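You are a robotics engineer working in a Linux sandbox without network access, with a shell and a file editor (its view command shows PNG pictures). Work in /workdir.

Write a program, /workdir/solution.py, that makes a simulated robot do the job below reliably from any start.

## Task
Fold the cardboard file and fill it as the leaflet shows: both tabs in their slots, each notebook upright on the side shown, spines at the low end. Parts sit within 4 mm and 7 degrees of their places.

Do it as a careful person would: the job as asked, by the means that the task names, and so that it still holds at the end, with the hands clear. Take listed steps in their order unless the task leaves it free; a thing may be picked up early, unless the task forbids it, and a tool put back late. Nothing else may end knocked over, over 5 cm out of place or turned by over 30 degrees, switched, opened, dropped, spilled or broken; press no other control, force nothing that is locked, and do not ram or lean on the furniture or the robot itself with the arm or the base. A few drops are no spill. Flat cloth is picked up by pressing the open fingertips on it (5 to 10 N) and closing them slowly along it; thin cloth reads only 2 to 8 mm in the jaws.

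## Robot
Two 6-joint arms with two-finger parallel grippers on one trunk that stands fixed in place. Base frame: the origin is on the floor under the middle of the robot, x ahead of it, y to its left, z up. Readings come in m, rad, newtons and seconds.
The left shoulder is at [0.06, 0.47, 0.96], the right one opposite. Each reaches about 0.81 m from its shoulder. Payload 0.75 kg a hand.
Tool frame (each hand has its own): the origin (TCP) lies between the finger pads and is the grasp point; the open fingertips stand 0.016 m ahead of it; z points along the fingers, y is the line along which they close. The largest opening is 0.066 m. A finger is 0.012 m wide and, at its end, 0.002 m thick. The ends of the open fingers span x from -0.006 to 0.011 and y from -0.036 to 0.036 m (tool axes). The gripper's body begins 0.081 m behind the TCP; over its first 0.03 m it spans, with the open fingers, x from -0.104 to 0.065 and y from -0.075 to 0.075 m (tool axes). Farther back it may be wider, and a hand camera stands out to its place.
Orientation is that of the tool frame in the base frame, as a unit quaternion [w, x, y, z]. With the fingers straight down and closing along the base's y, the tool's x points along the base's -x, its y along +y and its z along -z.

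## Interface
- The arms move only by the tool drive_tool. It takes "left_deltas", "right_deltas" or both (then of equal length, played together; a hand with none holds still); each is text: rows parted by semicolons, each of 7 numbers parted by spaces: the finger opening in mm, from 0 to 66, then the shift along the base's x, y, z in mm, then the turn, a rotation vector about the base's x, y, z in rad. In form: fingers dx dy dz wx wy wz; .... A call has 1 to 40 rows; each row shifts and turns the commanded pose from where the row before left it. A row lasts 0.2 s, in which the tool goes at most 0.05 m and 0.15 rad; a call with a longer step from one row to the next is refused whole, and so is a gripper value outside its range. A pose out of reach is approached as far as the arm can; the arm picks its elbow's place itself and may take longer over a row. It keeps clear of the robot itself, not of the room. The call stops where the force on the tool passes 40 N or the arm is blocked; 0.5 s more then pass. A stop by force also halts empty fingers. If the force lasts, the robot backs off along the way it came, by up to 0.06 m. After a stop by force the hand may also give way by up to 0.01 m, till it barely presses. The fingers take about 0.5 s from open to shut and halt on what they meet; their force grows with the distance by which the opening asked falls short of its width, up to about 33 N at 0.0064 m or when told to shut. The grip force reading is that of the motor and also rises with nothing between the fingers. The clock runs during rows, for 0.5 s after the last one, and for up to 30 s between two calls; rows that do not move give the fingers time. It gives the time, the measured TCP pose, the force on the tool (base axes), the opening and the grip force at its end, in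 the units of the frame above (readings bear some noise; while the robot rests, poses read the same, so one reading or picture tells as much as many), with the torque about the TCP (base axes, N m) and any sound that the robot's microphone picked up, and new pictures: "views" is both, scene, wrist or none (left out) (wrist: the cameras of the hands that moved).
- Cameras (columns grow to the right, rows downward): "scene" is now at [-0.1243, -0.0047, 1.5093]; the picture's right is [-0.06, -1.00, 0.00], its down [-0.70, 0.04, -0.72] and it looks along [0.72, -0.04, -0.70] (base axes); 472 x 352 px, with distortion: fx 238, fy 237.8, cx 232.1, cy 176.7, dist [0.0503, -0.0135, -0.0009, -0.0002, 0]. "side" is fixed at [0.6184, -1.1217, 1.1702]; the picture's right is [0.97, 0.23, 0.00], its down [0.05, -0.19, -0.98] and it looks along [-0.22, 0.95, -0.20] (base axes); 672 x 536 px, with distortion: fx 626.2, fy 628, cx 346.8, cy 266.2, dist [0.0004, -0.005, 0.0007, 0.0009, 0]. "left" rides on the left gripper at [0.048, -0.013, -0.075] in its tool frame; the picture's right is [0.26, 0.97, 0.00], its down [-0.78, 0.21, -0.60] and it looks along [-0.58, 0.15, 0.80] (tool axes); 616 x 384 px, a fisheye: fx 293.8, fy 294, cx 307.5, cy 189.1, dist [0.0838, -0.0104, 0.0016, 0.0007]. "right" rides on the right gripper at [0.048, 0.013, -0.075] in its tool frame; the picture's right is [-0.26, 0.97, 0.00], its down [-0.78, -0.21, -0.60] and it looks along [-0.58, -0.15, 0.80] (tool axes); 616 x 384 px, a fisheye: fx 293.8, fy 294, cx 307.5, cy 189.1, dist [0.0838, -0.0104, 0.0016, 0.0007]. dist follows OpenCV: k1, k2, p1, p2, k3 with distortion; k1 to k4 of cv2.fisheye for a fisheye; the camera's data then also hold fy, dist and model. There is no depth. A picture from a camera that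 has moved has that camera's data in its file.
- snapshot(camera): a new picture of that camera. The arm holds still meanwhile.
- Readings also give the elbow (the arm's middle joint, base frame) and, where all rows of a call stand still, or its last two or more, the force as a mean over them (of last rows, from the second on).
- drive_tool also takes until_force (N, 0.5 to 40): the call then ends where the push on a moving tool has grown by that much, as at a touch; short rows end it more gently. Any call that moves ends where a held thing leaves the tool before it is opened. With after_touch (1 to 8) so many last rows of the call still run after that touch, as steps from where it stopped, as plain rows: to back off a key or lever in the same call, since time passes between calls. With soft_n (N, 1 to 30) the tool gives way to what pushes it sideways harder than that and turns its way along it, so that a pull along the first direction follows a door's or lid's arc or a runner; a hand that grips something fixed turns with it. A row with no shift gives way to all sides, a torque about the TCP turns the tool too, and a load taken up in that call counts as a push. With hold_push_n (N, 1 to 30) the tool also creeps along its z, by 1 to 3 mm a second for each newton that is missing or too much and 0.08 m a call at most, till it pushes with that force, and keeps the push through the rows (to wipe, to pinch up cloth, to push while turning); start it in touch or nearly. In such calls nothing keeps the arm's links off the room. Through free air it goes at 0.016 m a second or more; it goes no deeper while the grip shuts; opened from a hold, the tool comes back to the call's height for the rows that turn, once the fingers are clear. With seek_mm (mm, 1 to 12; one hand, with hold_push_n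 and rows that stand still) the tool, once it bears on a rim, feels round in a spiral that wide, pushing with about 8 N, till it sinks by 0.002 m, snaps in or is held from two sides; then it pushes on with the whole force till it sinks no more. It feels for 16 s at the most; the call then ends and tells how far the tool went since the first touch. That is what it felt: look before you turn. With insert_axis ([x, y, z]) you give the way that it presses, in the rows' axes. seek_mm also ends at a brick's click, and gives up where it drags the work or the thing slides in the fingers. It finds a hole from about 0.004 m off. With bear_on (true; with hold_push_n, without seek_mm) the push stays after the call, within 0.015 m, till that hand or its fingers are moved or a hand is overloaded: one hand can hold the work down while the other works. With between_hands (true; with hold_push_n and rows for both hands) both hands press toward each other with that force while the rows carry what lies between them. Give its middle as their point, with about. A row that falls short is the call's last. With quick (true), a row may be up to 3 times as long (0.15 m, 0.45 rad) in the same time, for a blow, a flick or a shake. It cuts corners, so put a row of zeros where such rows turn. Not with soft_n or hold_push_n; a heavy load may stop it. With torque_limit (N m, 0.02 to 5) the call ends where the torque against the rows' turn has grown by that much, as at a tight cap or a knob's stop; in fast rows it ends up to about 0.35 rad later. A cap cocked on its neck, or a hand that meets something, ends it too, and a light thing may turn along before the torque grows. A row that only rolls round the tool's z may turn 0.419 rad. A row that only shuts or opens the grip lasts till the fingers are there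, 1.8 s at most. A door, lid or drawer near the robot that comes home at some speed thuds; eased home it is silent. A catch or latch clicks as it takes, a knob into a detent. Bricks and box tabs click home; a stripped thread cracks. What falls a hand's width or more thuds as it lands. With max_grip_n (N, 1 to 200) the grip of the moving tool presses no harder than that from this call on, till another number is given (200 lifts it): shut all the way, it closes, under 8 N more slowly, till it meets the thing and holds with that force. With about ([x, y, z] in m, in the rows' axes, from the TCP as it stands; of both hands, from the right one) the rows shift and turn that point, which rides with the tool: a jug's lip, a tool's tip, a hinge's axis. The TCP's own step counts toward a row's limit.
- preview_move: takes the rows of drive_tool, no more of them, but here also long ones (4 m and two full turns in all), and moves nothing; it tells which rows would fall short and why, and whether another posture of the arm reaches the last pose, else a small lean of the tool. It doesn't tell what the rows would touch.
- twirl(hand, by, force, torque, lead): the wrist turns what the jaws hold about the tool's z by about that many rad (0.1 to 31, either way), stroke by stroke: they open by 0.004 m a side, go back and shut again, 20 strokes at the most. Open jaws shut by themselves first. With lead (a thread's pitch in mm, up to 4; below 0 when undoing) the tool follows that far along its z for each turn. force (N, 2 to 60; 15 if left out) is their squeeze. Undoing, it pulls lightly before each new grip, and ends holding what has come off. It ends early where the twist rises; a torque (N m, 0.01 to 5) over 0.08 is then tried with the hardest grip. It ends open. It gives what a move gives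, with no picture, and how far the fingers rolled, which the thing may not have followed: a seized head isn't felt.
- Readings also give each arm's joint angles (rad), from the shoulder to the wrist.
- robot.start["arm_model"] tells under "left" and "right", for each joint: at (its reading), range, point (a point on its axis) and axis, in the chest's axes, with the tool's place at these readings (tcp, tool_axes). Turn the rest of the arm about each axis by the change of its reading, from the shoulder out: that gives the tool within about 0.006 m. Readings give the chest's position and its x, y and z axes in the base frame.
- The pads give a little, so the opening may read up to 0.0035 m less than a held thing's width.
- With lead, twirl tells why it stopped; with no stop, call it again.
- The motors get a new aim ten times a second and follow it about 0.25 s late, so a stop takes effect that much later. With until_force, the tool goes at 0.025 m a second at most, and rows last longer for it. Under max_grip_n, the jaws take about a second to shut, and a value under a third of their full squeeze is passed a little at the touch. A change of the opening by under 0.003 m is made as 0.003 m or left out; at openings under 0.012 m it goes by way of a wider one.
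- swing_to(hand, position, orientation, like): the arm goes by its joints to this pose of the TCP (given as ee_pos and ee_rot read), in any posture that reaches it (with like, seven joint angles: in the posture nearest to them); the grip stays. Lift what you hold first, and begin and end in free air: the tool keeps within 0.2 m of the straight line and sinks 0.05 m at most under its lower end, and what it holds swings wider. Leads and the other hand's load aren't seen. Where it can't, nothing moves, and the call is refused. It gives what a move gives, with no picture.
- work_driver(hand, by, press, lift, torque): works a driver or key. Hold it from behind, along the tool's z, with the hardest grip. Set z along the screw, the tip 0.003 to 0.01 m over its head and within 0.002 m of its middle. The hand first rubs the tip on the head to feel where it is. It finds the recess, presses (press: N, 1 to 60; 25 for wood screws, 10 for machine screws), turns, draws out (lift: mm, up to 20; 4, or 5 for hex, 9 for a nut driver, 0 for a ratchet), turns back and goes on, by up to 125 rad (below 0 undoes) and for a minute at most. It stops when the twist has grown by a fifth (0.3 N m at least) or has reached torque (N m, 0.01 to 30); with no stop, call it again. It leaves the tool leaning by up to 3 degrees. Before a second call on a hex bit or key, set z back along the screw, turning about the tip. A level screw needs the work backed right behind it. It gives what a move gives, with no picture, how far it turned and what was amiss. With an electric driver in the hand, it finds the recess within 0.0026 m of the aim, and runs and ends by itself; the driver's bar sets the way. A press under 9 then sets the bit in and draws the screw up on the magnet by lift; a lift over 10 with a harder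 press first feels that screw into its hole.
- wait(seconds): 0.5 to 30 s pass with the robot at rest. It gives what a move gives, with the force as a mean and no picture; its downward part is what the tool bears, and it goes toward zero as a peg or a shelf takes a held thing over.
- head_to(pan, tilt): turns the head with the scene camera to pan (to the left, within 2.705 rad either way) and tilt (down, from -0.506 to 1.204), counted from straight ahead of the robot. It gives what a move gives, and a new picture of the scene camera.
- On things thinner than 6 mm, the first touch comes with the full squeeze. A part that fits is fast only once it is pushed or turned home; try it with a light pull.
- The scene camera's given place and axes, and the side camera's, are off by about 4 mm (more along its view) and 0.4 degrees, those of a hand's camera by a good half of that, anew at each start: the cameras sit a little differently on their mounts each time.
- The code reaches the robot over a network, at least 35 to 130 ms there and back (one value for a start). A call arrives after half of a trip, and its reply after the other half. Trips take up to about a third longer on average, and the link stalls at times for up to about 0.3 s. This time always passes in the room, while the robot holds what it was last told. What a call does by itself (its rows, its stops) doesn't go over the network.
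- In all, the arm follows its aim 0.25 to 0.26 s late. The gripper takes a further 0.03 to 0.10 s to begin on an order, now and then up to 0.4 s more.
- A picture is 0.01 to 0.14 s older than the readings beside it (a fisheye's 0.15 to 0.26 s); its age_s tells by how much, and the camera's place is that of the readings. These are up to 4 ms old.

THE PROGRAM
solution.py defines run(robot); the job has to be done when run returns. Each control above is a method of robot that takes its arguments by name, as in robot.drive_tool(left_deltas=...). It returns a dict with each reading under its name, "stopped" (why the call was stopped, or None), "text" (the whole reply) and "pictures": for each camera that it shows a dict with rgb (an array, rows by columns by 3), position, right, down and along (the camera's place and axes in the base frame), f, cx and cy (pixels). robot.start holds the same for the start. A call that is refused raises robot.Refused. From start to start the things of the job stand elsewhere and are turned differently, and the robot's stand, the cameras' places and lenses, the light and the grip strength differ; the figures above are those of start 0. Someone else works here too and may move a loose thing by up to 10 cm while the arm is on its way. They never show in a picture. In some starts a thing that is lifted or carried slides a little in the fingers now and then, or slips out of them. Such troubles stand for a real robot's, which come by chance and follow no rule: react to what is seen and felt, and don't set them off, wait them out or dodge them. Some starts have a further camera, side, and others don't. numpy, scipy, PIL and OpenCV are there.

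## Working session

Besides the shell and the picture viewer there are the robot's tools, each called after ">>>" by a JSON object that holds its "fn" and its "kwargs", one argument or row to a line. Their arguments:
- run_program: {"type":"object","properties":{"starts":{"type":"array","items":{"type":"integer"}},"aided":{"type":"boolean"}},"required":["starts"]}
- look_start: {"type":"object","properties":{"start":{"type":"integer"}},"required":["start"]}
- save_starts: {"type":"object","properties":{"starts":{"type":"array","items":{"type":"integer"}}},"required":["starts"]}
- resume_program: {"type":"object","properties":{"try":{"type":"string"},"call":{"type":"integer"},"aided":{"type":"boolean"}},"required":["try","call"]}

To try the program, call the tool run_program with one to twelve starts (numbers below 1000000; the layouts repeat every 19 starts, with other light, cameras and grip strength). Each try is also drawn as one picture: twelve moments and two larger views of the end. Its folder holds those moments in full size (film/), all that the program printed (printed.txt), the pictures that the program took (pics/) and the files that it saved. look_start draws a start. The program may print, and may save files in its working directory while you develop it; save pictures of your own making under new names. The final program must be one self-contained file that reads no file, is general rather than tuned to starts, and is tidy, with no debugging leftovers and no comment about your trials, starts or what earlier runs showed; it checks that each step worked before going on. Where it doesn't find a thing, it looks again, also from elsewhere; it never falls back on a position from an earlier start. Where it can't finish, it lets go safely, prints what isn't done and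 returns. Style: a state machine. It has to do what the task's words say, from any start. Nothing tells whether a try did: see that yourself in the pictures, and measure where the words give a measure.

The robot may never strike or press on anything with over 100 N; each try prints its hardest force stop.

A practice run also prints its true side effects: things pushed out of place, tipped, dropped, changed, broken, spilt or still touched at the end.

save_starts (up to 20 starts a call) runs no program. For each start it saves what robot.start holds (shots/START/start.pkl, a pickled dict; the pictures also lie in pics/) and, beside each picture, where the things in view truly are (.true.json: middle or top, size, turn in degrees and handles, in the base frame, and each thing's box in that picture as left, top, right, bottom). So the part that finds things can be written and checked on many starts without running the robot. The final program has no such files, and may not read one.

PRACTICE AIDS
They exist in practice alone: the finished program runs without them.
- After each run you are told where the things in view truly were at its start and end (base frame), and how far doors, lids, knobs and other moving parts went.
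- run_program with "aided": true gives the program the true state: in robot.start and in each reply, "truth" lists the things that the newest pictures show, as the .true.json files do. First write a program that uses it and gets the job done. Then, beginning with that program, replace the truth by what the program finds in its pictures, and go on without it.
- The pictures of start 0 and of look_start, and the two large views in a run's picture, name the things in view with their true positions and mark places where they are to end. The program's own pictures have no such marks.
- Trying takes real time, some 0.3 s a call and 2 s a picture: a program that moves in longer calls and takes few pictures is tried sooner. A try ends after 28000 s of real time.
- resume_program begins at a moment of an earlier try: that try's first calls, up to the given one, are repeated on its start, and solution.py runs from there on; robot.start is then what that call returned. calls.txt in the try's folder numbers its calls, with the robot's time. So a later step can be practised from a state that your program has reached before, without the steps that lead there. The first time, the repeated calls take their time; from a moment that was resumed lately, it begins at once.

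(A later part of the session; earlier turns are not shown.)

View /workdir/dev/a.png

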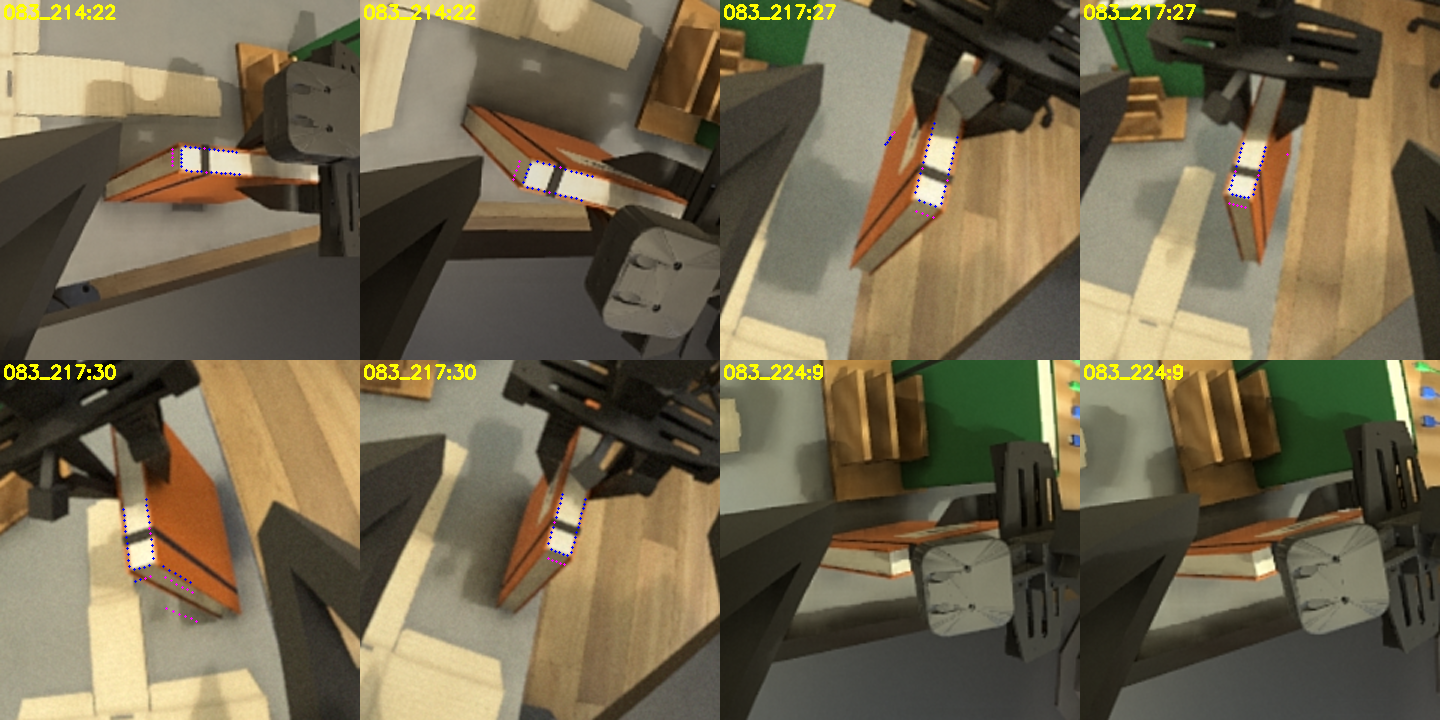

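```bash
cd /workdir; wc -l src/*.py; cat src/65_books.py src/68_survey.py
```

```text
   128 src/10_base.py
    66 src/20_kin.py
   178 src/30_card.py
   197 src/40_view.py
   105 src/45_fit.py
   132 src/50_room.py
   195 src/55_arm.py
   108 src/57_cal.py
   399 src/60_moves.py
   145 src/65_books.py
   134 src/68_survey.py
   108 src/70_plan.py
   122 src/75_eyes.py
   281 src/80_job.py
  2298 total

# ---------------------------------------------------------- the notebooks
# A notebook's frame: the origin under its middle, x from the spine to the fore-edge.

# Its weight in N; its redness and yellowness; the mix of red, green and blue in which it stands out; where it stands in
# the rack and where it ends in the file; how deep it is gripped; the grips, by the fingers' lean and their place along
# its top; how far to the second side of its place it comes over the file and goes down; and the gates it may come
# through: so far behind its place and so high.
Book = namedtuple('Book', 'name size weight tint mix slot place depth grips aside gates')
BOOKS = (Book('orange', np.array([150, 22, 185]), 4.8, (0.4, 0.4), (0.85, 0, -1.1), shift(0, 36, 10), shift(0, -14.5, CARD),
              30, ((0, 0), (15, 3), (30, 2), (75, -16), (88, -14), (60, -22)), (7, 7), ((0, 160),)),
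         Book('green', np.array([155, 24, 210]), 6.1, (-0.2, 0.2), (-2.3, 2.3, -0.45), shift(0, -36, 10), shift(0, 14, CARD),
              21, ((0, 0), (15, 3), (30, 5), (45, 5), (60, 3), (72, 0), (82, -5)), (12, -1), ((0, 212), (185, 156))))


def ways_to_load(book):
    return [(grip, gate, draw) for draw in (0, 60, 110, 160) for grip in book.grips for gate in book.gates]


def standing(frame, size):
    return frame @ shift(z=size[2] / 2), size / 2


def outline_of(size):
    return grid(np.linspace(-0.5, 0.5, 7), (-0.5, 0.5), (0, 1)) * size


FILE_BOXES = [standing(shift(x), np.array([length, 68, height])) for x, length, height in ((0, 198, 72), (25, 148, 97), (55, 88, 126))]


def book_hold(book, lean, x):
    depth = book.depth if lean < 70 else book.depth - 4
    return hand((x, 0, book.size[2] - depth), (cs(lean)[1], 0, -cs(lean)[0]), Y)


def hover(tip):
    return up(back(tip, 75), 45)


def way_in(book, gate):
    """From the gate to the mouth of the file, and down to its floor; as frames from the notebook's place."""
    over, down = book.aside
    return pose(origin=[(-gate[0], over, gate[1]), (0, over, 154), (0, down, 152), (0, down, 108), (0, down, 66), (0, 0, 44)])


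def book_route(book, frame, places, gate, draw):
    """A notebook's frames on the way to each place: 5 to lift it; 6 across to the gate; then in.

    Far out the shoulder cannot raise it, so it may first be drawn back along what it stands on.
    """
    out = frame @ pose(origin=[(0, 0, 0), (0, 0, 8), (-draw, 0, 8), (-draw, 0, 76), (-draw, 0, 140)])
    start, height = spot_of(out[-1]), out[-1, 2, 3] - TABLE
    down = places[:, None] @ way_in(book, gate)
    t = np.linspace(1 / 6, 5 / 6, 5)[:, None]
    across = on_table(start + spot_way(start, spot_of(down[:, 0]))[:, None] * t)
    across = across @ pose(origin=Z * (height + np.minimum(2 * t, 1) * (gate[1] - height)))
    return np.concatenate([np.broadcast_to(out, (len(places), 5, 4, 4)), across, down, places[:, None]], 1)


def misplaced(book, frame, state):
    """How far a notebook is from its place; a degree counts as half a millimetre."""
    middle = shift(z=book.size[2] / 2)
    off = untwist(inverse(on_table(state[:3]) @ book.place @ middle) @ frame @ middle)
    return max(np.hypot(*off[:2]), np.degrees(np.linalg.norm(off[3:])) / 2)


class Load:
    """A notebook in a hand, and the way by which it came."""

    def __init__(self, arm, book, frame):
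        self.arm, self.book, self.trail = arm, book, [frame]
        self.seen_at(frame)

    def seen_at(self, frame):
        self.hold = inverse(frame) @ self.arm.tip

    @property
    def frame(self):
        return self.arm.target @ inverse(self.hold)

    @property
    def held(self):
        return abs(self.arm.width + 1.5 - self.book.size[1]) < 4

    def take(self):
        self.arm.grip(0, FULL)
        if not self.held:
            raise Trouble(f'the fingers missed the {self.book.name} notebook')
        self.arm.load = self.book.weight

    def reach(self, frame, step):
        """Take the notebook to a frame; false if it meets something or comes to rest on it."""
        arrived = self.arm.move(frame @ self.hold, step=step, angle=0.07)
        if not self.held:
            raise Trouble(f'the {self.book.name} notebook slipped from the fingers')
        return arrived and (self.arm.tip - self.arm.target)[2, 3] < 6

    def lower(self, *frames):
        """The same in short steps, each corrected by what the one before fell short."""
        for frame in fill_in(self.frame, frames, 14, 1):
            before = self.arm.goal
            if not self.reach(frame, 5):
                return False
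            self.arm.trim(before)
        return True

    def bring(self, *frames, step=16):
        for frame in frames:
            if not self.reach(frame, step):
                raise Trouble(f'the {self.book.name} notebook met something')
            self.trail.append(frame)

    def set_down(self, frame):
        """Hand the weight over to what is below, and open the fingers a little."""
        if not self.reach(up(frame, -1.5), 3):
            raise Trouble(f'the {self.book.name} notebook does not go down')
        self.arm.load = 0
        self.arm.move(self.arm.target)
        self.arm.grip(self.book.size[1] + 10)

    def retreat(self, room):
        """Go back with the notebook to where there is bare table to stand it on, or else to where it came from."""
        outline, others = outline_of(self.book.size), room.without(self.book.name)
        while len(self.trail) > 2:
            here = self.trail.pop()
            self.reach(here, 8)
            spots = spot_of(here) + grid((0, -50, 50, -100, 100), (0, -50, 50, -100, 100), [0])
            for low in on_table(spots[others.holds(outline, spots, 30)]):
                path = np.array([here, *fill_in(here, [up(low, here[2, 3] - TABLE), low], 40, 1)])
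                clear = others.distance(carry(path, outline) + 25 * Z).min() > 15
                if clear and self.arm.reach.margins((path @ self.hold)[None], others, 0.05)[0].max() > 0.1:
                    self.bring(*path, step=8)
                    return low
        return self.trail[0]

    def leave(self, room):
        """Take the hand away, having put down what it still holds."""
        if self.held:
            frame = self.retreat(room)
            room.put(self.book, frame)
            self.set_down(frame)
        self.arm.load = 0
        self.arm.grip(self.book.size[1] + 12)
        self.arm.move(up(self.arm.target, self.book.depth + 30), step=6)
        self.arm.grip(WIDE)


# ---------------------------------------- finding notebooks and surroundings

def colour_of(book, view):
    return np.clip(4 * np.minimum(view.redness / book.tint[0], view.yellowness / book.tint[1]) - 3.5, 0, 1)


def book_patches(book):
    """Coloured patches of a notebook in the rack: their middles, and normals as long as their areas."""
    x, y, z = book.size * (0.5, 0.5, 1)
    faces = [(grid([-x], (-y / 2, y / 2), np.arange(8, 100, 17)), -17 * y * X)]
    faces += [(grid(np.linspace(-x, x, 13)[1::2], [s * y], np.linspace(64, z, 9)[1::2]), s * x * (z - 64) / 12 * Y) for s in (-1, 1)]
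    middles = np.vstack([points for points, _ in faces])
    return carry(book.slot, middles), np.vstack([np.broadcast_to(normal, points.shape) for points, normal in faces])


def book_outline(book, frame, eye):
    """The edges of the cover against the pages, the elastic and what lies behind, and of the elastic on the pages."""
    x, y, z = book.size * (0.5, 0.5, 1)
    seen_from = carry(inverse(frame), eye)
    s, pages, elastic = np.sign(seen_from[1]), y - 2, ((x - 27.3, X), (x - 20.1, -X))
    sight = unit((seen_from[0] + x, seen_from[1], 0))
    round_spine = s * np.array([-sight[1], sight[0], 0])
    spine = np.array([4 - x, np.copysign(y - 4, round_spine[1]), 0]) + 4 * round_spine
    lines = [((7 - x, s * pages, z), (x - 27, s * pages, z), Z - s * Y), (spine, spine + z * Z, round_spine)]
    if seen_from[2] > z + 40:
        lines.append(((7 - x, -s * pages, z - 2), (x - 27, -s * pages, z - 2), s * Y))
        lines += [((at, -pages, z - 0.5), (at, pages, z - 0.5), -out) for at, out in (*elastic, (7 - x, -X))]
    if abs(seen_from[1]) > y + 0.2 * np.linalg.norm(seen_from - z / 2 * Z):
        fore = np.array([x - 1, s * (pages if seen_from[0] > x else y), 0])
        lines += [(fore, fore + z * Z, X - s * Y), ((-x, s * y, 0), (x, s * y, 0), -Z)]
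        lines += [((at, s * y, 0), (at, s * y, z), out) for at, out in elastic]
    return straight_edges(lines, frame, eye, 3.5)


def book_view(view, book, boxes):
    return view.seeing(gaussian_filter(view.rgb @ np.float32(book.mix) / 255, 0.6)).but(boxes=boxes)


def sight_rack(books, view, spot, reach, turn):
    """Where the rack stands, by the notebooks in it; and how much of their colour bears out that spot and the one given."""
    def merit(spots, _=None):
        frames, total = on_table(spots), 0
        for (middles, normals), own in zip(map(book_patches, books), colours):
            points = carry(frames, middles)
            areas = np.maximum((carry(pose(frames[:, :3, :3]), normals) * unit(view.eye - points)).sum(-1), 0)
            own, any_colour = (view.read(image, view.project(points)) for image in (own, sum(colours)))
            total += (areas * (own - 0.3 * (1 - any_colour))).sum(1)
        return total / 1000

    def outline(eye):
        return Contour(*map(np.concatenate, zip(*[book_outline(book, rough @ book.slot, eye) for book in books])))

    colours = [colour_of(book, view) for book in books]
    rough = on_table(search_spots(merit, spot, reach, turn)[0])
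    boxes = [standing(rough, RACK), *[standing(rough @ book.slot, book.size) for book in books]]
    best = match_outline([view.seeing(-0.4 * view.blue).but(boxes=boxes)], outline, spot_of(rough), 24, 12)[0]
    return best, *merit(np.array([best, spot]))


def fit_book(views, book, frame):
    """The frame of a notebook that stands near the one given."""
    spot, lift = spot_of(frame), shift(z=frame[2, 3] - TABLE)
    frame = on_table(match_outline(views, partial(book_outline, book, on_table(spot) @ lift), spot, 32, 12)[0]) @ lift
    middle = shift(z=book.size[2] / 2)
    return snap(views, partial(book_outline, book, frame), frame @ middle, freedom((6, 6, LIFT), (TILT, TILT, 4)))[0] @ inverse(middle)


LIFT, TILT = 0.3, 0.1
HELD = freedom((6, 3, 4), (0.5, 4, 0.7))


def fit_held_book(views, book, frame):
    """The same for a notebook that may have sunk in the fingers, or turned in them."""
    grip = shift(z=book.size[2] - book.depth)
    slips = pose(origin=grid(np.arange(-20, 21, 4), np.arange(-4, 5, 4), np.arange(-20, 9, 4)))
    slips = (frame @ grip @ slips[:, None] @ hinge((0, 0, 0), Y, np.arange(-20, 21, 2))).reshape(-1, 4, 4) @ inverse(frame @ grip)
    merit = sum(view.evidence(view.trace(book_outline, book, frame).only(slice(None, None, 2)), slips, 3.5).sum(1) for view in views)
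    frame = slips[merit.argmax()] @ frame
    return snap(views, partial(book_outline, book, frame), frame @ grip, HELD)[0] @ inverse(grip)


def book_shown(views, book, frame):
    """Whether most of a notebook's outline is there, and enough of it to place it along and across."""
    _, slopes, share = snap(views, partial(book_outline, book, frame), frame, freedom(0.01, 0.01), (3,))
    return share > 0.65 and (slopes[:, :2] ** 2).sum(0).min() > 15


def find_blank(views):
    """The state of the flat blank."""
    flat = np.r_[450, 150, np.zeros(13)]
    spot = match_outline(views[:1], partial(contour, flat), flat[:3], 400, 180)[0]
    spot = refine(views, np.r_[spot, flat[3:]], RIGID, (3, 2))[0][:3]
    if borne_out(views, np.r_[spot, flat[3:]]) < 0.7:
        raise Trouble('the flat blank is not in sight')
    return np.r_[spot, flat[3:]]


def sight_leaflet(views, spot, reach, turn):
    """Where the middle of the leaflet's lower edge is, and the share of its outline that the pictures bear out."""
    def outline(spot, eye):
        corners = np.array([(-1, 0, -1), (1, 0, -1), (1, 0, 1), (-1, 0, 1)]) * LEAFLET_HALF
        lines = [(a, b, a + b) for a, b in zip(corners, np.roll(corners, 1, 0))]
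        return straight_edges(lines, on_table(spot) @ LEAFLET, eye, 8)

    views = [view.seeing(2 * view.light - 1.5 * view.warmth) for view in views]
    spot = match_outline(views, partial(outline, spot), spot, reach, turn)[0]
    frame, _, share = snap(views, partial(outline, spot), on_table(spot), freedom((15, 15, 0.1), (0.1, 0.1, 4)), (3, 2))
    return spot_of(frame), share


def map_table(room, views, state):
    """Note where the table is, and put a box round each cloth or bin that lies on it."""
    cells = Room.CORNER + Room.CELL * grid(*map(range, room.bare.shape))
    points = np.insert(cells, 2, TABLE, 1)
    blank = card_distance(state, points).min(1)
    grey, cold = blank < 25, False
    for view in views:
        pixels = view.project(points)
        at_platform = view.eye + (points - view.eye) * (view.eye[2] - TABLE - 90) / (view.eye[2] - TABLE)
        shown = view.shows(pixels) & (box_distance(at_platform, *PLATFORM) > 10)
        light = view.read(view.light, pixels)
        redness, yellowness = view.read(view.redness, pixels), view.read(view.yellowness, pixels)
        dark = np.median(light[blank < 1]) - 1.1
        grey |= shown & (abs(redness) < 0.07) & (abs(yellowness) < 0.1) & (light > dark)
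        cold |= shown & (redness < -0.2) & (yellowness < 0.12)
    parts, _ = label(binary_opening(grey.reshape(room.bare.shape), iterations=2))
    table = cv2.convexHull(np.argwhere(parts == parts.flat[blank.argmin()])[:, ::-1])
    room.bare = binary_dilation(cv2.fillConvexPoly(np.zeros(parts.shape, np.uint8), table, 1), iterations=2)
    parts, count = label(binary_opening(cold.reshape(room.bare.shape) & room.bare, iterations=2))
    for i in range(count):
        middle, size, angle = cv2.minAreaRect(cells[parts.ravel() == i + 1])
        room.things['clutter', i] = on_table((*middle, angle)), np.r_[np.array(size) / 2 + 60, 60]
```

```bash
cd /workdir; cat src/75_eyes.py src/80_job.py
```

```text
# ----------------------------------------------------------------- looking

class Eyes:
    """Chooses where to look from, and tells what is there."""

    def __init__(self, robot, room):
        self.robot, self.room = robot, room
        self.chance = np.random.default_rng(0)

    def scene(self, *head):
        reply = self.robot.head_to(pan=head[0], tilt=head[1]) if head else self.robot.snapshot(camera='scene')
        picture = reply['pictures']['scene']
        return View(picture, camera_place(picture)).balance(np.array([450, 150]))

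    def survey(self, elsewhere):
        """Find everything on the table with the head's camera; gives the state of the blank."""
        aside = elsewhere * self.chance.uniform(-1, 1, 2) * (0.3, 0.12)
        views = [self.scene(*np.array([pan, 0.8]) + aside) for pan in (0.6, -0.35, 0.15)][::-1]
        state = find_blank(views)
        rack, merit, _ = sight_rack(BOOKS, views[0], np.array([550, 0, 0]), 416, 180)
        leaflet, share = sight_leaflet(views, np.array([650, 200, -90]), 352, 78)
        if merit < 1 or share < 0.5:
            raise Trouble(f'the {"rack" if merit < 1 else "leaflet"} is not in sight')
        self.room.put_rack(rack, BOOKS)
        self.room.put_leaflet(leaflet)
        map_table(self.room, views, state)
        return state

    def look_round(self, waiting):
        """Notice if the rack, with the notebooks that wait in it, or the leaflet has been moved."""
        view = self.scene()
        if waiting:
            rack, merit, before = sight_rack(waiting, view, self.room.rack, 112, 48)
            if merit > max(1, 1.5 * before):
                self.room.put_rack(rack, waiting)
        leaflet, share = sight_leaflet([view], self.room.leaflet, 112, 42)
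        if share > 0.8:
            self.room.put_leaflet(leaflet)

    def sight_file(self, state, reach, turn):
        """Where the head's camera sees the file in some shape."""
        return match_outline([self.scene()], partial(contour, state), state[:3], reach, turn)[0]

    def places(self, arm, things, slopes, count, had, distances=(280, 400), steep=0.72):
        """Joint angles for looking at some points; slopes tells what a view measures."""
        candidates = viewpoints(arm, self.room, things, distances, self.chance, 60, steep)
        return most_telling(candidates, lambda joints: slopes(arm.lens.but(place=arm.camera(joints))), count, arm.goal, had)

    @staticmethod
    def look_from(arm, places):
        views = []
        for joints in places:
            arm.travel(joints)
            views.append(arm.look())
        return views

    def file_places(self, arm, state, focus, count, had, boxes):
        """Where to look at the file from, above all at some of its panels."""
        def slopes(view):
            edge = view.but(boxes=boxes).trace(contour, state)
            shown = view.shows(view.project(edge.points))
            in_focus = (shown * focus[edge.panel]).sum() / focus[EDGE_PANEL].sum()
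            return (state_slopes(state, edge) / view.pixel_size(edge.points)[:, None])[shown] * shown.mean() ** 2 * (0.1 + in_focus)

        points = each(panel_frames(state)[EDGE_PANEL], EDGE_POINTS)
        stressed = np.resize(points[focus[EDGE_PANEL]][::7], (len(points) // 10, 3))
        return self.places(arm, np.vstack([points[::7], stressed]), slopes, count, had)

    def find_file(self, arm, guesses, creases, boxes):
        """The file's state. Looks again while it is unclear, above all at some creases, or not as first guessed."""
        focus = np.array([name in creases or not creases for name in PANELS])
        watched = [0, 1, *[SLOT[name] for name in creases if name[0] not in ('top', 'inner')]]
        expected, aim, places, views = guesses[0], guesses[0], [], []
        for count in (2, 1, 1):
            more = self.file_places(arm, aim, focus, count, places, boxes)
            places += more
            views += [view.balance(aim[:2]).but(boxes=boxes) for view in self.look_from(arm, more)]
            state, doubt, share = fit_file(views, guesses, 24, 9)
            if share < 0.8:
                state, doubt, share = max((state, doubt, share), fit_file(views, guesses, 160, 60), key=lambda fit: fit[2])
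            surprising = any(fold.done(state) != fold.done(expected) for fold in FOLDS)
            if share > 0.87 and doubt[watched].max() < 3.5 and (len(views) > 2 or not surprising):
                break
            if share > 0.65:
                aim, guesses = state, [np.r_[state[:3], guess[3:]] for guess in guesses]
        if share < 0.75:
            raise Lost('the file is not where it should be')
        return state

    @staticmethod
    def still_there(view, outline, *what):
        """Whether a view shows an outline about where it was."""
        edge = view.trace(outline, *what)
        merit = view.evidence(edge.only(edge.outer), pose(origin=grid((0, -4, 4), (0, -4, 4), [0])), 4)
        return merit.sum(1).max() >= 0.22 * np.count_nonzero(merit[0])

    @staticmethod
    def follow_file(views, state, boxes):
        """The file, in the shape that it had, as these views place it."""
        views = [view.balance(state[:2]).but(boxes=boxes) for view in views]
        state = refine(views, likely_states(views, state, 16, 6)[0], RIGID, (3, 2))[0]
        if borne_out(views, state) < 0.6:
            raise Lost('the file is not where it was')
        return state

    def find_book(self, arm, book, frame, fit=fit_book):
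        """The frame of a notebook that is about where it is thought to be, and the views that show it."""
        def slopes(view):
            edge = view.but(boxes=boxes + other_arm).trace(book_outline, book, frame)
            shown = view.shows(view.project(edge.points))
            return view.slopes(edge, frame)[shown] * freedom(1, 0.3) * shown.sum() / (len(shown) + 10)

        boxes, other_arm, places, views = self.room.hiding(book), arm.partner.boxes(arm.partner.target), [], []
        for count in (2, 1, 1):
            more = self.places(arm, carry(frame, outline_of(book.size)), slopes, count, places, (270, 400), 0.45)
            places += more
            views += self.look_from(arm, more)
            found = fit([book_view(view, book, boxes) for view in views], book, frame)
            if book_shown([book_view(view, book, boxes + other_arm) for view in views], book, found):
                return found, views
        raise Trouble(f'the {book.name} notebook is not where it should be')

# ------------------------------------------------------------------ the job

class Job:
    """A state machine: each state is a method that does its part and gives the next state."""

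    MOST_TRIES, MOST_TROUBLES = 6, 20

    def __init__(self, robot):
        self.robot, self.room = robot, Room()
        self.left, self.right = Arm(robot, 'left', self.room), Arm(robot, 'right', self.room)
        self.left.partner, self.right.partner = self.right, self.left
        self.eyes, self.planner = Eyes(robot, self.room), Planner(self.room, self.left, self.right)
        self.working = self.holder = self.watcher = self.load = self.doubted = None
        self.calibrated = False
        self.state = self.expected = None
        self.clicked, self.filed = set(), {}
        self.tries, self.slides, self.troubles = Counter(), 0, 0

    def run(self, state):
        while state:
            try:
                state = state()
            except (Trouble, self.robot.Refused) as trouble:
                print('Trouble:', trouble)
                self.troubles += 1
                state = partial(self.recover, trouble) if self.troubles <= self.MOST_TROUBLES else self.finish if self.troubles < self.MOST_TROUBLES + 3 else None

    # ------------------------------------------------------------- states

    def survey(self):
        for arm in (self.left, self.right):
            arm.park()
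        self.believe(self.eyes.survey(elsewhere=self.troubles > 0))
        return self.calibrate

    def calibrate(self):
        for arm, count, distances in ((self.left, 9, (280, 380)), (self.right, 6, (300, 500))):
            calibrate(self.use(arm), self.room, self.state, self.eyes.chance, count, distances)
            self.use(None)
            if spot_distance(self.state[:3], self.eyes.sight_file(self.state, 112, 48)) > 12:
                raise Trouble('the blank was moved while it was measured')
        self.calibrated = True
        return self.inspect

    def search(self):
        self.use(None)
        self.expected = np.r_[self.eyes.sight_file(self.expected, 320, 180), self.expected[3:]]
        self.room.file_states.append(self.expected)
        return self.inspect

    def inspect(self):
        guesses = [self.expected, np.r_[self.expected[:3], self.state[3:]], self.state]
        guesses += [altered(self.expected, fold.result) for e in (LOW, TALL) if latched(self.expected, e) and e not in self.clicked
                    for fold in FOLDS if fold.name == f'curl the {END_WORD[e]} wall']
        guesses = [guess for i, guess in enumerate(guesses) if all(abs(guess - other).max() > 3 for other in guesses[:i])]
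        coming = [fold for fold in FOLDS if not fold.done(self.expected)][:1]
        creases = {name for name, slot in SLOT.items() if abs(self.expected - self.state)[slot] > 8}
        creases |= {name for fold in coming for name in list(fold.result)[:1]}
        boxes = [self.room.things[name] for name in self.filed]
        self.believe(self.eyes.find_file(self.use(self.left), guesses, creases, boxes))
        for name, book in self.filed.items():
            frame, views = self.eyes.find_book(self.left, book, self.room.books[name])
            seen = self.eyes.follow_file(views, self.state, boxes)
            self.room.put(book, on_table(self.state[:3]) @ inverse(on_table(seen[:3])) @ frame)
        self.eyes.look_round([book for book in BOOKS if book.name not in self.filed])
        return self.decide

    def decide(self):
        steps = [fold for fold in FOLDS if not fold.done(self.state) and not self.filed]
        steps += [book for book in list(self.filed.values())[-1:] if not self.in_place(book, 3.2) and self.tries[book.name] < 3]
        steps += [book for book in BOOKS if book.name not in self.filed]
        if not steps or self.tries[steps[0].name] >= self.MOST_TRIES:
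            return self.finish
        step = steps[0]
        ease = self.planner.best_ease(step, self.state, self.state[None, :3])[0]
        if ease < EASY - 0.03 and self.slides < 3 and not self.filed:
            coming = [later for later in steps[:4] if later is not BOOKS[1]]
            found = self.planner.relocation(coming, self.state)
            if found:
                return partial(self.slide, *found)
        self.slides = 0
        return partial(self.fold if isinstance(step, Fold) else self.fetch, step)

    def slide(self, arm, script):
        self.slides += 1
        self.expected = np.r_[spot_of(on_table(self.state[:3]) @ script.carried[-1]), self.state[3:]]
        self.perform(arm, script)
        return self.inspect

    def fold(self, fold):
        way = self.choose_way(fold)
        self.expected = altered(self.state, fold.result)
        clicks = self.left.clicks + self.right.clicks
        self.perform(*self.planner.ways(fold, self.state)[way])
        if self.left.clicks + self.right.clicks > clicks:
            self.clicked |= {e for e in (LOW, TALL) if ('inner', e) in fold.result and latched(self.expected, e)}
        return self.inspect

    def fetch(self, book):
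        """Take a notebook from where it stands and carry it to a gate near the file."""
        arm = self.use(self.right)
        self.room.put(book, self.eyes.find_book(arm, book, self.room.books[book.name])[0])
        frame = self.room.books[book.name]
        grip, gate, draw = way = ways_to_load(book)[self.choose_way(book)]
        margins = self.planner.book_margins(book, way, self.state[None, :3])[..., 0]
        flip, posture = np.unravel_index(margins.argmax(), margins.shape)
        tip = frame @ book_hold(book, *grip) @ (FLIP if flip else HERE)
        arm.travel(arm.reach.joints(hover(tip))[posture])
        self.confirm(spot_of(frame), book_view(arm.look(), self.room.hiding(book)), book_outline, book, frame)
        arm.grip(44, FULL)
        if not arm.move(tip, step=8):
            raise Trouble(f'the hand met something over the {book.name} notebook')
        self.load = Load(arm, book, frame)
        self.load.take()
        route = book_route(book, frame, self.place(book)[None], gate, draw)[0]
        self.load.bring(*route[1:3], step=8)
        self.load.bring(*route[3:10])
        return partial(self.insert, book, way_in(book, gate))

    def insert(self, book, stops):
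        """Lower the notebook into the file, while the other hand's camera watches."""
        load, arm = self.load, self.load.arm
        for frame in self.place(book) @ stops:
            self.room.reserved += [standing(frame, book.size), *arm.boxes(frame @ load.hold)]
        self.watch(load.frame, fit_held_book)
        load.bring(self.place(book) @ stops[1], step=8)
        for _ in range(3):
            load.bring(self.place(book) @ stops[2], step=6)
            self.watch(load.frame, fit_held_book)
            if all(load.reach(self.place(book) @ stop, 5) for stop in stops[2:]):
                return partial(self.seat, book)
            load.reach(up(load.frame, 138 - (load.frame[2, 3] - TABLE)), 6)
        raise Trouble(f'the {book.name} notebook does not go into the file')

    def seat(self, book):
        """Stand the notebook on the file's floor, and shift it until it is seen to be in its place."""
        load = self.load
        for corrections in range(4):
            load.set_down(self.place(book))
            self.filed[book.name] = book
            self.room.put(book, self.place(book))
            self.watch(self.place(book), fit_book)
            if corrections == 3 or misplaced(book, load.frame, self.state) < 1.8:
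                break
            load.take()
            load.reach(up(load.frame, 8), 3)
            load.reach(up(self.place(book), 8), 3)
        self.let_go()
        return self.inspect

    def recover(self, trouble):
        self.expected = self.state if self.load else self.expected
        self.let_go()
        if not self.calibrated:
            return self.survey
        return self.search if isinstance(trouble, Lost) else self.inspect

    def finish(self):
        self.let_go()
        self.use(None)
        if self.state is None:
            print('Not done: nothing was folded or filled.')
            return
        undone = [fold.name for fold in FOLDS if not fold.done(self.state)]
        undone += [f'put the {book.name} notebook in its place' for book in BOOKS if not self.in_place(book, 4)]
        print('Not done: ' + '; '.join(undone) + '.' if undone else 'The file is folded and filled.')

    # ------------------------------------------------------------ helpers

    def believe(self, state):
        self.state = self.expected = state
        self.room.file_states = [state]

    def place(self, book):
        return on_table(self.state[:3]) @ book.place

    def in_place(self, book, within):
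        return book.name in self.filed and misplaced(book, self.room.books[book.name], self.state) < within

    def confirm(self, spot, view, outline, *what):
        """Make sure from the hand's camera that a thing has not been moved, unless it was just found there again."""
        doubted, self.doubted = self.doubted, None
        if (doubted is None or spot_distance(doubted, spot) > 5) and not self.eyes.still_there(view, outline, *what):
            self.expected, self.doubted = self.state, spot
            raise Trouble('what the hand came for does not look as it did')

    def watch(self, frame, fit):
        """Measure the notebook at the hand and the file under it, in the same pictures."""
        load, self.watcher = self.load, self.load.arm.partner
        frame, views = self.eyes.find_book(self.watcher, load.book, frame, fit)
        boxes = [self.room.things[name] for name in self.filed] + load.arm.boxes(load.arm.target)
        self.believe(self.eyes.follow_file(views, self.state, [*boxes, standing(frame, load.book.size)]))
        load.seen_at(frame)

    def let_go(self):
        """Take the hands off whatever they are at. A notebook in the air goes back to where it came from."""
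        arm, watcher, load = self.working, self.watcher, self.load
        self.watcher = None
        if watcher:
            watcher.travel(PARKED)
        self.room.reserved, self.load = [], None
        if load:
            load.leave(self.room)
        elif arm:
            arm.push = np.zeros(3)
            arm.grip(WIDE)
            if self.room.distance(arm.tip[:3, 3]) < 50:
                arm.move(back(arm.tip, 40), up(back(arm.tip, 40), 40), step=10)
        self.release_hold()

    def use(self, arm):
        """Only one arm is over the table at a time."""
        if self.working not in (None, arm):
            self.working.park()
        self.working = arm
        return arm

    def choose_way(self, step):
        ease = self.planner.ease(step, self.state, self.state[None, :3])[:, 0]
        self.tries[step.name] += 1
        if ease.max() < BARELY:
            raise Trouble(f'no room to {step.name}')
        worth = [min(e, 0.3) - 0.005 * way - 0.06 * self.tries[step.name, way] - (e < BARELY) for way, e in enumerate(ease)]
        way = int(np.argmax(worth))
        self.tries[step.name, way] += 1
        return way

    def perform(self, arm, script):
        """Play a script on the file, while the other hand holds it if need be."""
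        turned = self.approach(self.use(arm), script)
        self.confirm(self.state[:3], arm.look(), contour, self.state)
        self.room.file_states = [self.state, self.expected]
        if script.holds:
            hold = script.holds[script.hold_margins(arm, self.state[None, :3]).argmax()]
            self.holder = arm.partner
            self.play(self.holder, hold, self.approach(self.holder, hold))
            if not CARD - 3.5 < self.holder.width < 4 * CARD:
                raise Trouble('the other hand missed the side')
        self.play(arm, script, turned)
        self.release_hold()
        arm.grip(WIDE)

    def approach(self, arm, script):
        """Go to where a script begins, in the posture that suits it best; gives the way round of the hand."""
        margins = script.margins(arm, self.state[None, :3])[..., 0]
        flip, posture = np.unravel_index(margins.argmax(), margins.shape)
        turned = FLIP if flip else HERE
        arm.travel(arm.reach.joints(on_table(self.state[:3]) @ script.path()[0] @ turned)[posture])
        return turned

    def play(self, arm, script, turned):
        arm.grip(script[0][2]['opening'], FULL)
        halted = False
        for i, (action, args, options) in enumerate(script):
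            if action == 'go_on_alone':
                self.release_hold()
                continue
            if action != 'move':
                getattr(arm, action)(*args)
                continue
            tips = on_table(self.state[:3]) @ np.array(args) @ turned
            first = np.linalg.norm((tips - arm.tip)[:, :3, 3], axis=1).argmin() if halted else 0
            opening = np.broadcast_to(arm.opening if options['opening'] is None else options['opening'], len(tips))[first:]
            halted = not arm.move(*tips[first:], **{**options, 'opening': opening})
            if halted and i < script.approach:
                raise Trouble('the hand met something on its way to the card')

    def release_hold(self):
        arm, self.holder = self.holder, None
        if arm:
            arm.press(0)
            arm.grip(26)
            arm.move(back(arm.tip, 85))
            arm.grip(WIDE)
            arm.park()


def run(robot):
    job = Job(robot)
    job.run(job.survey)
```

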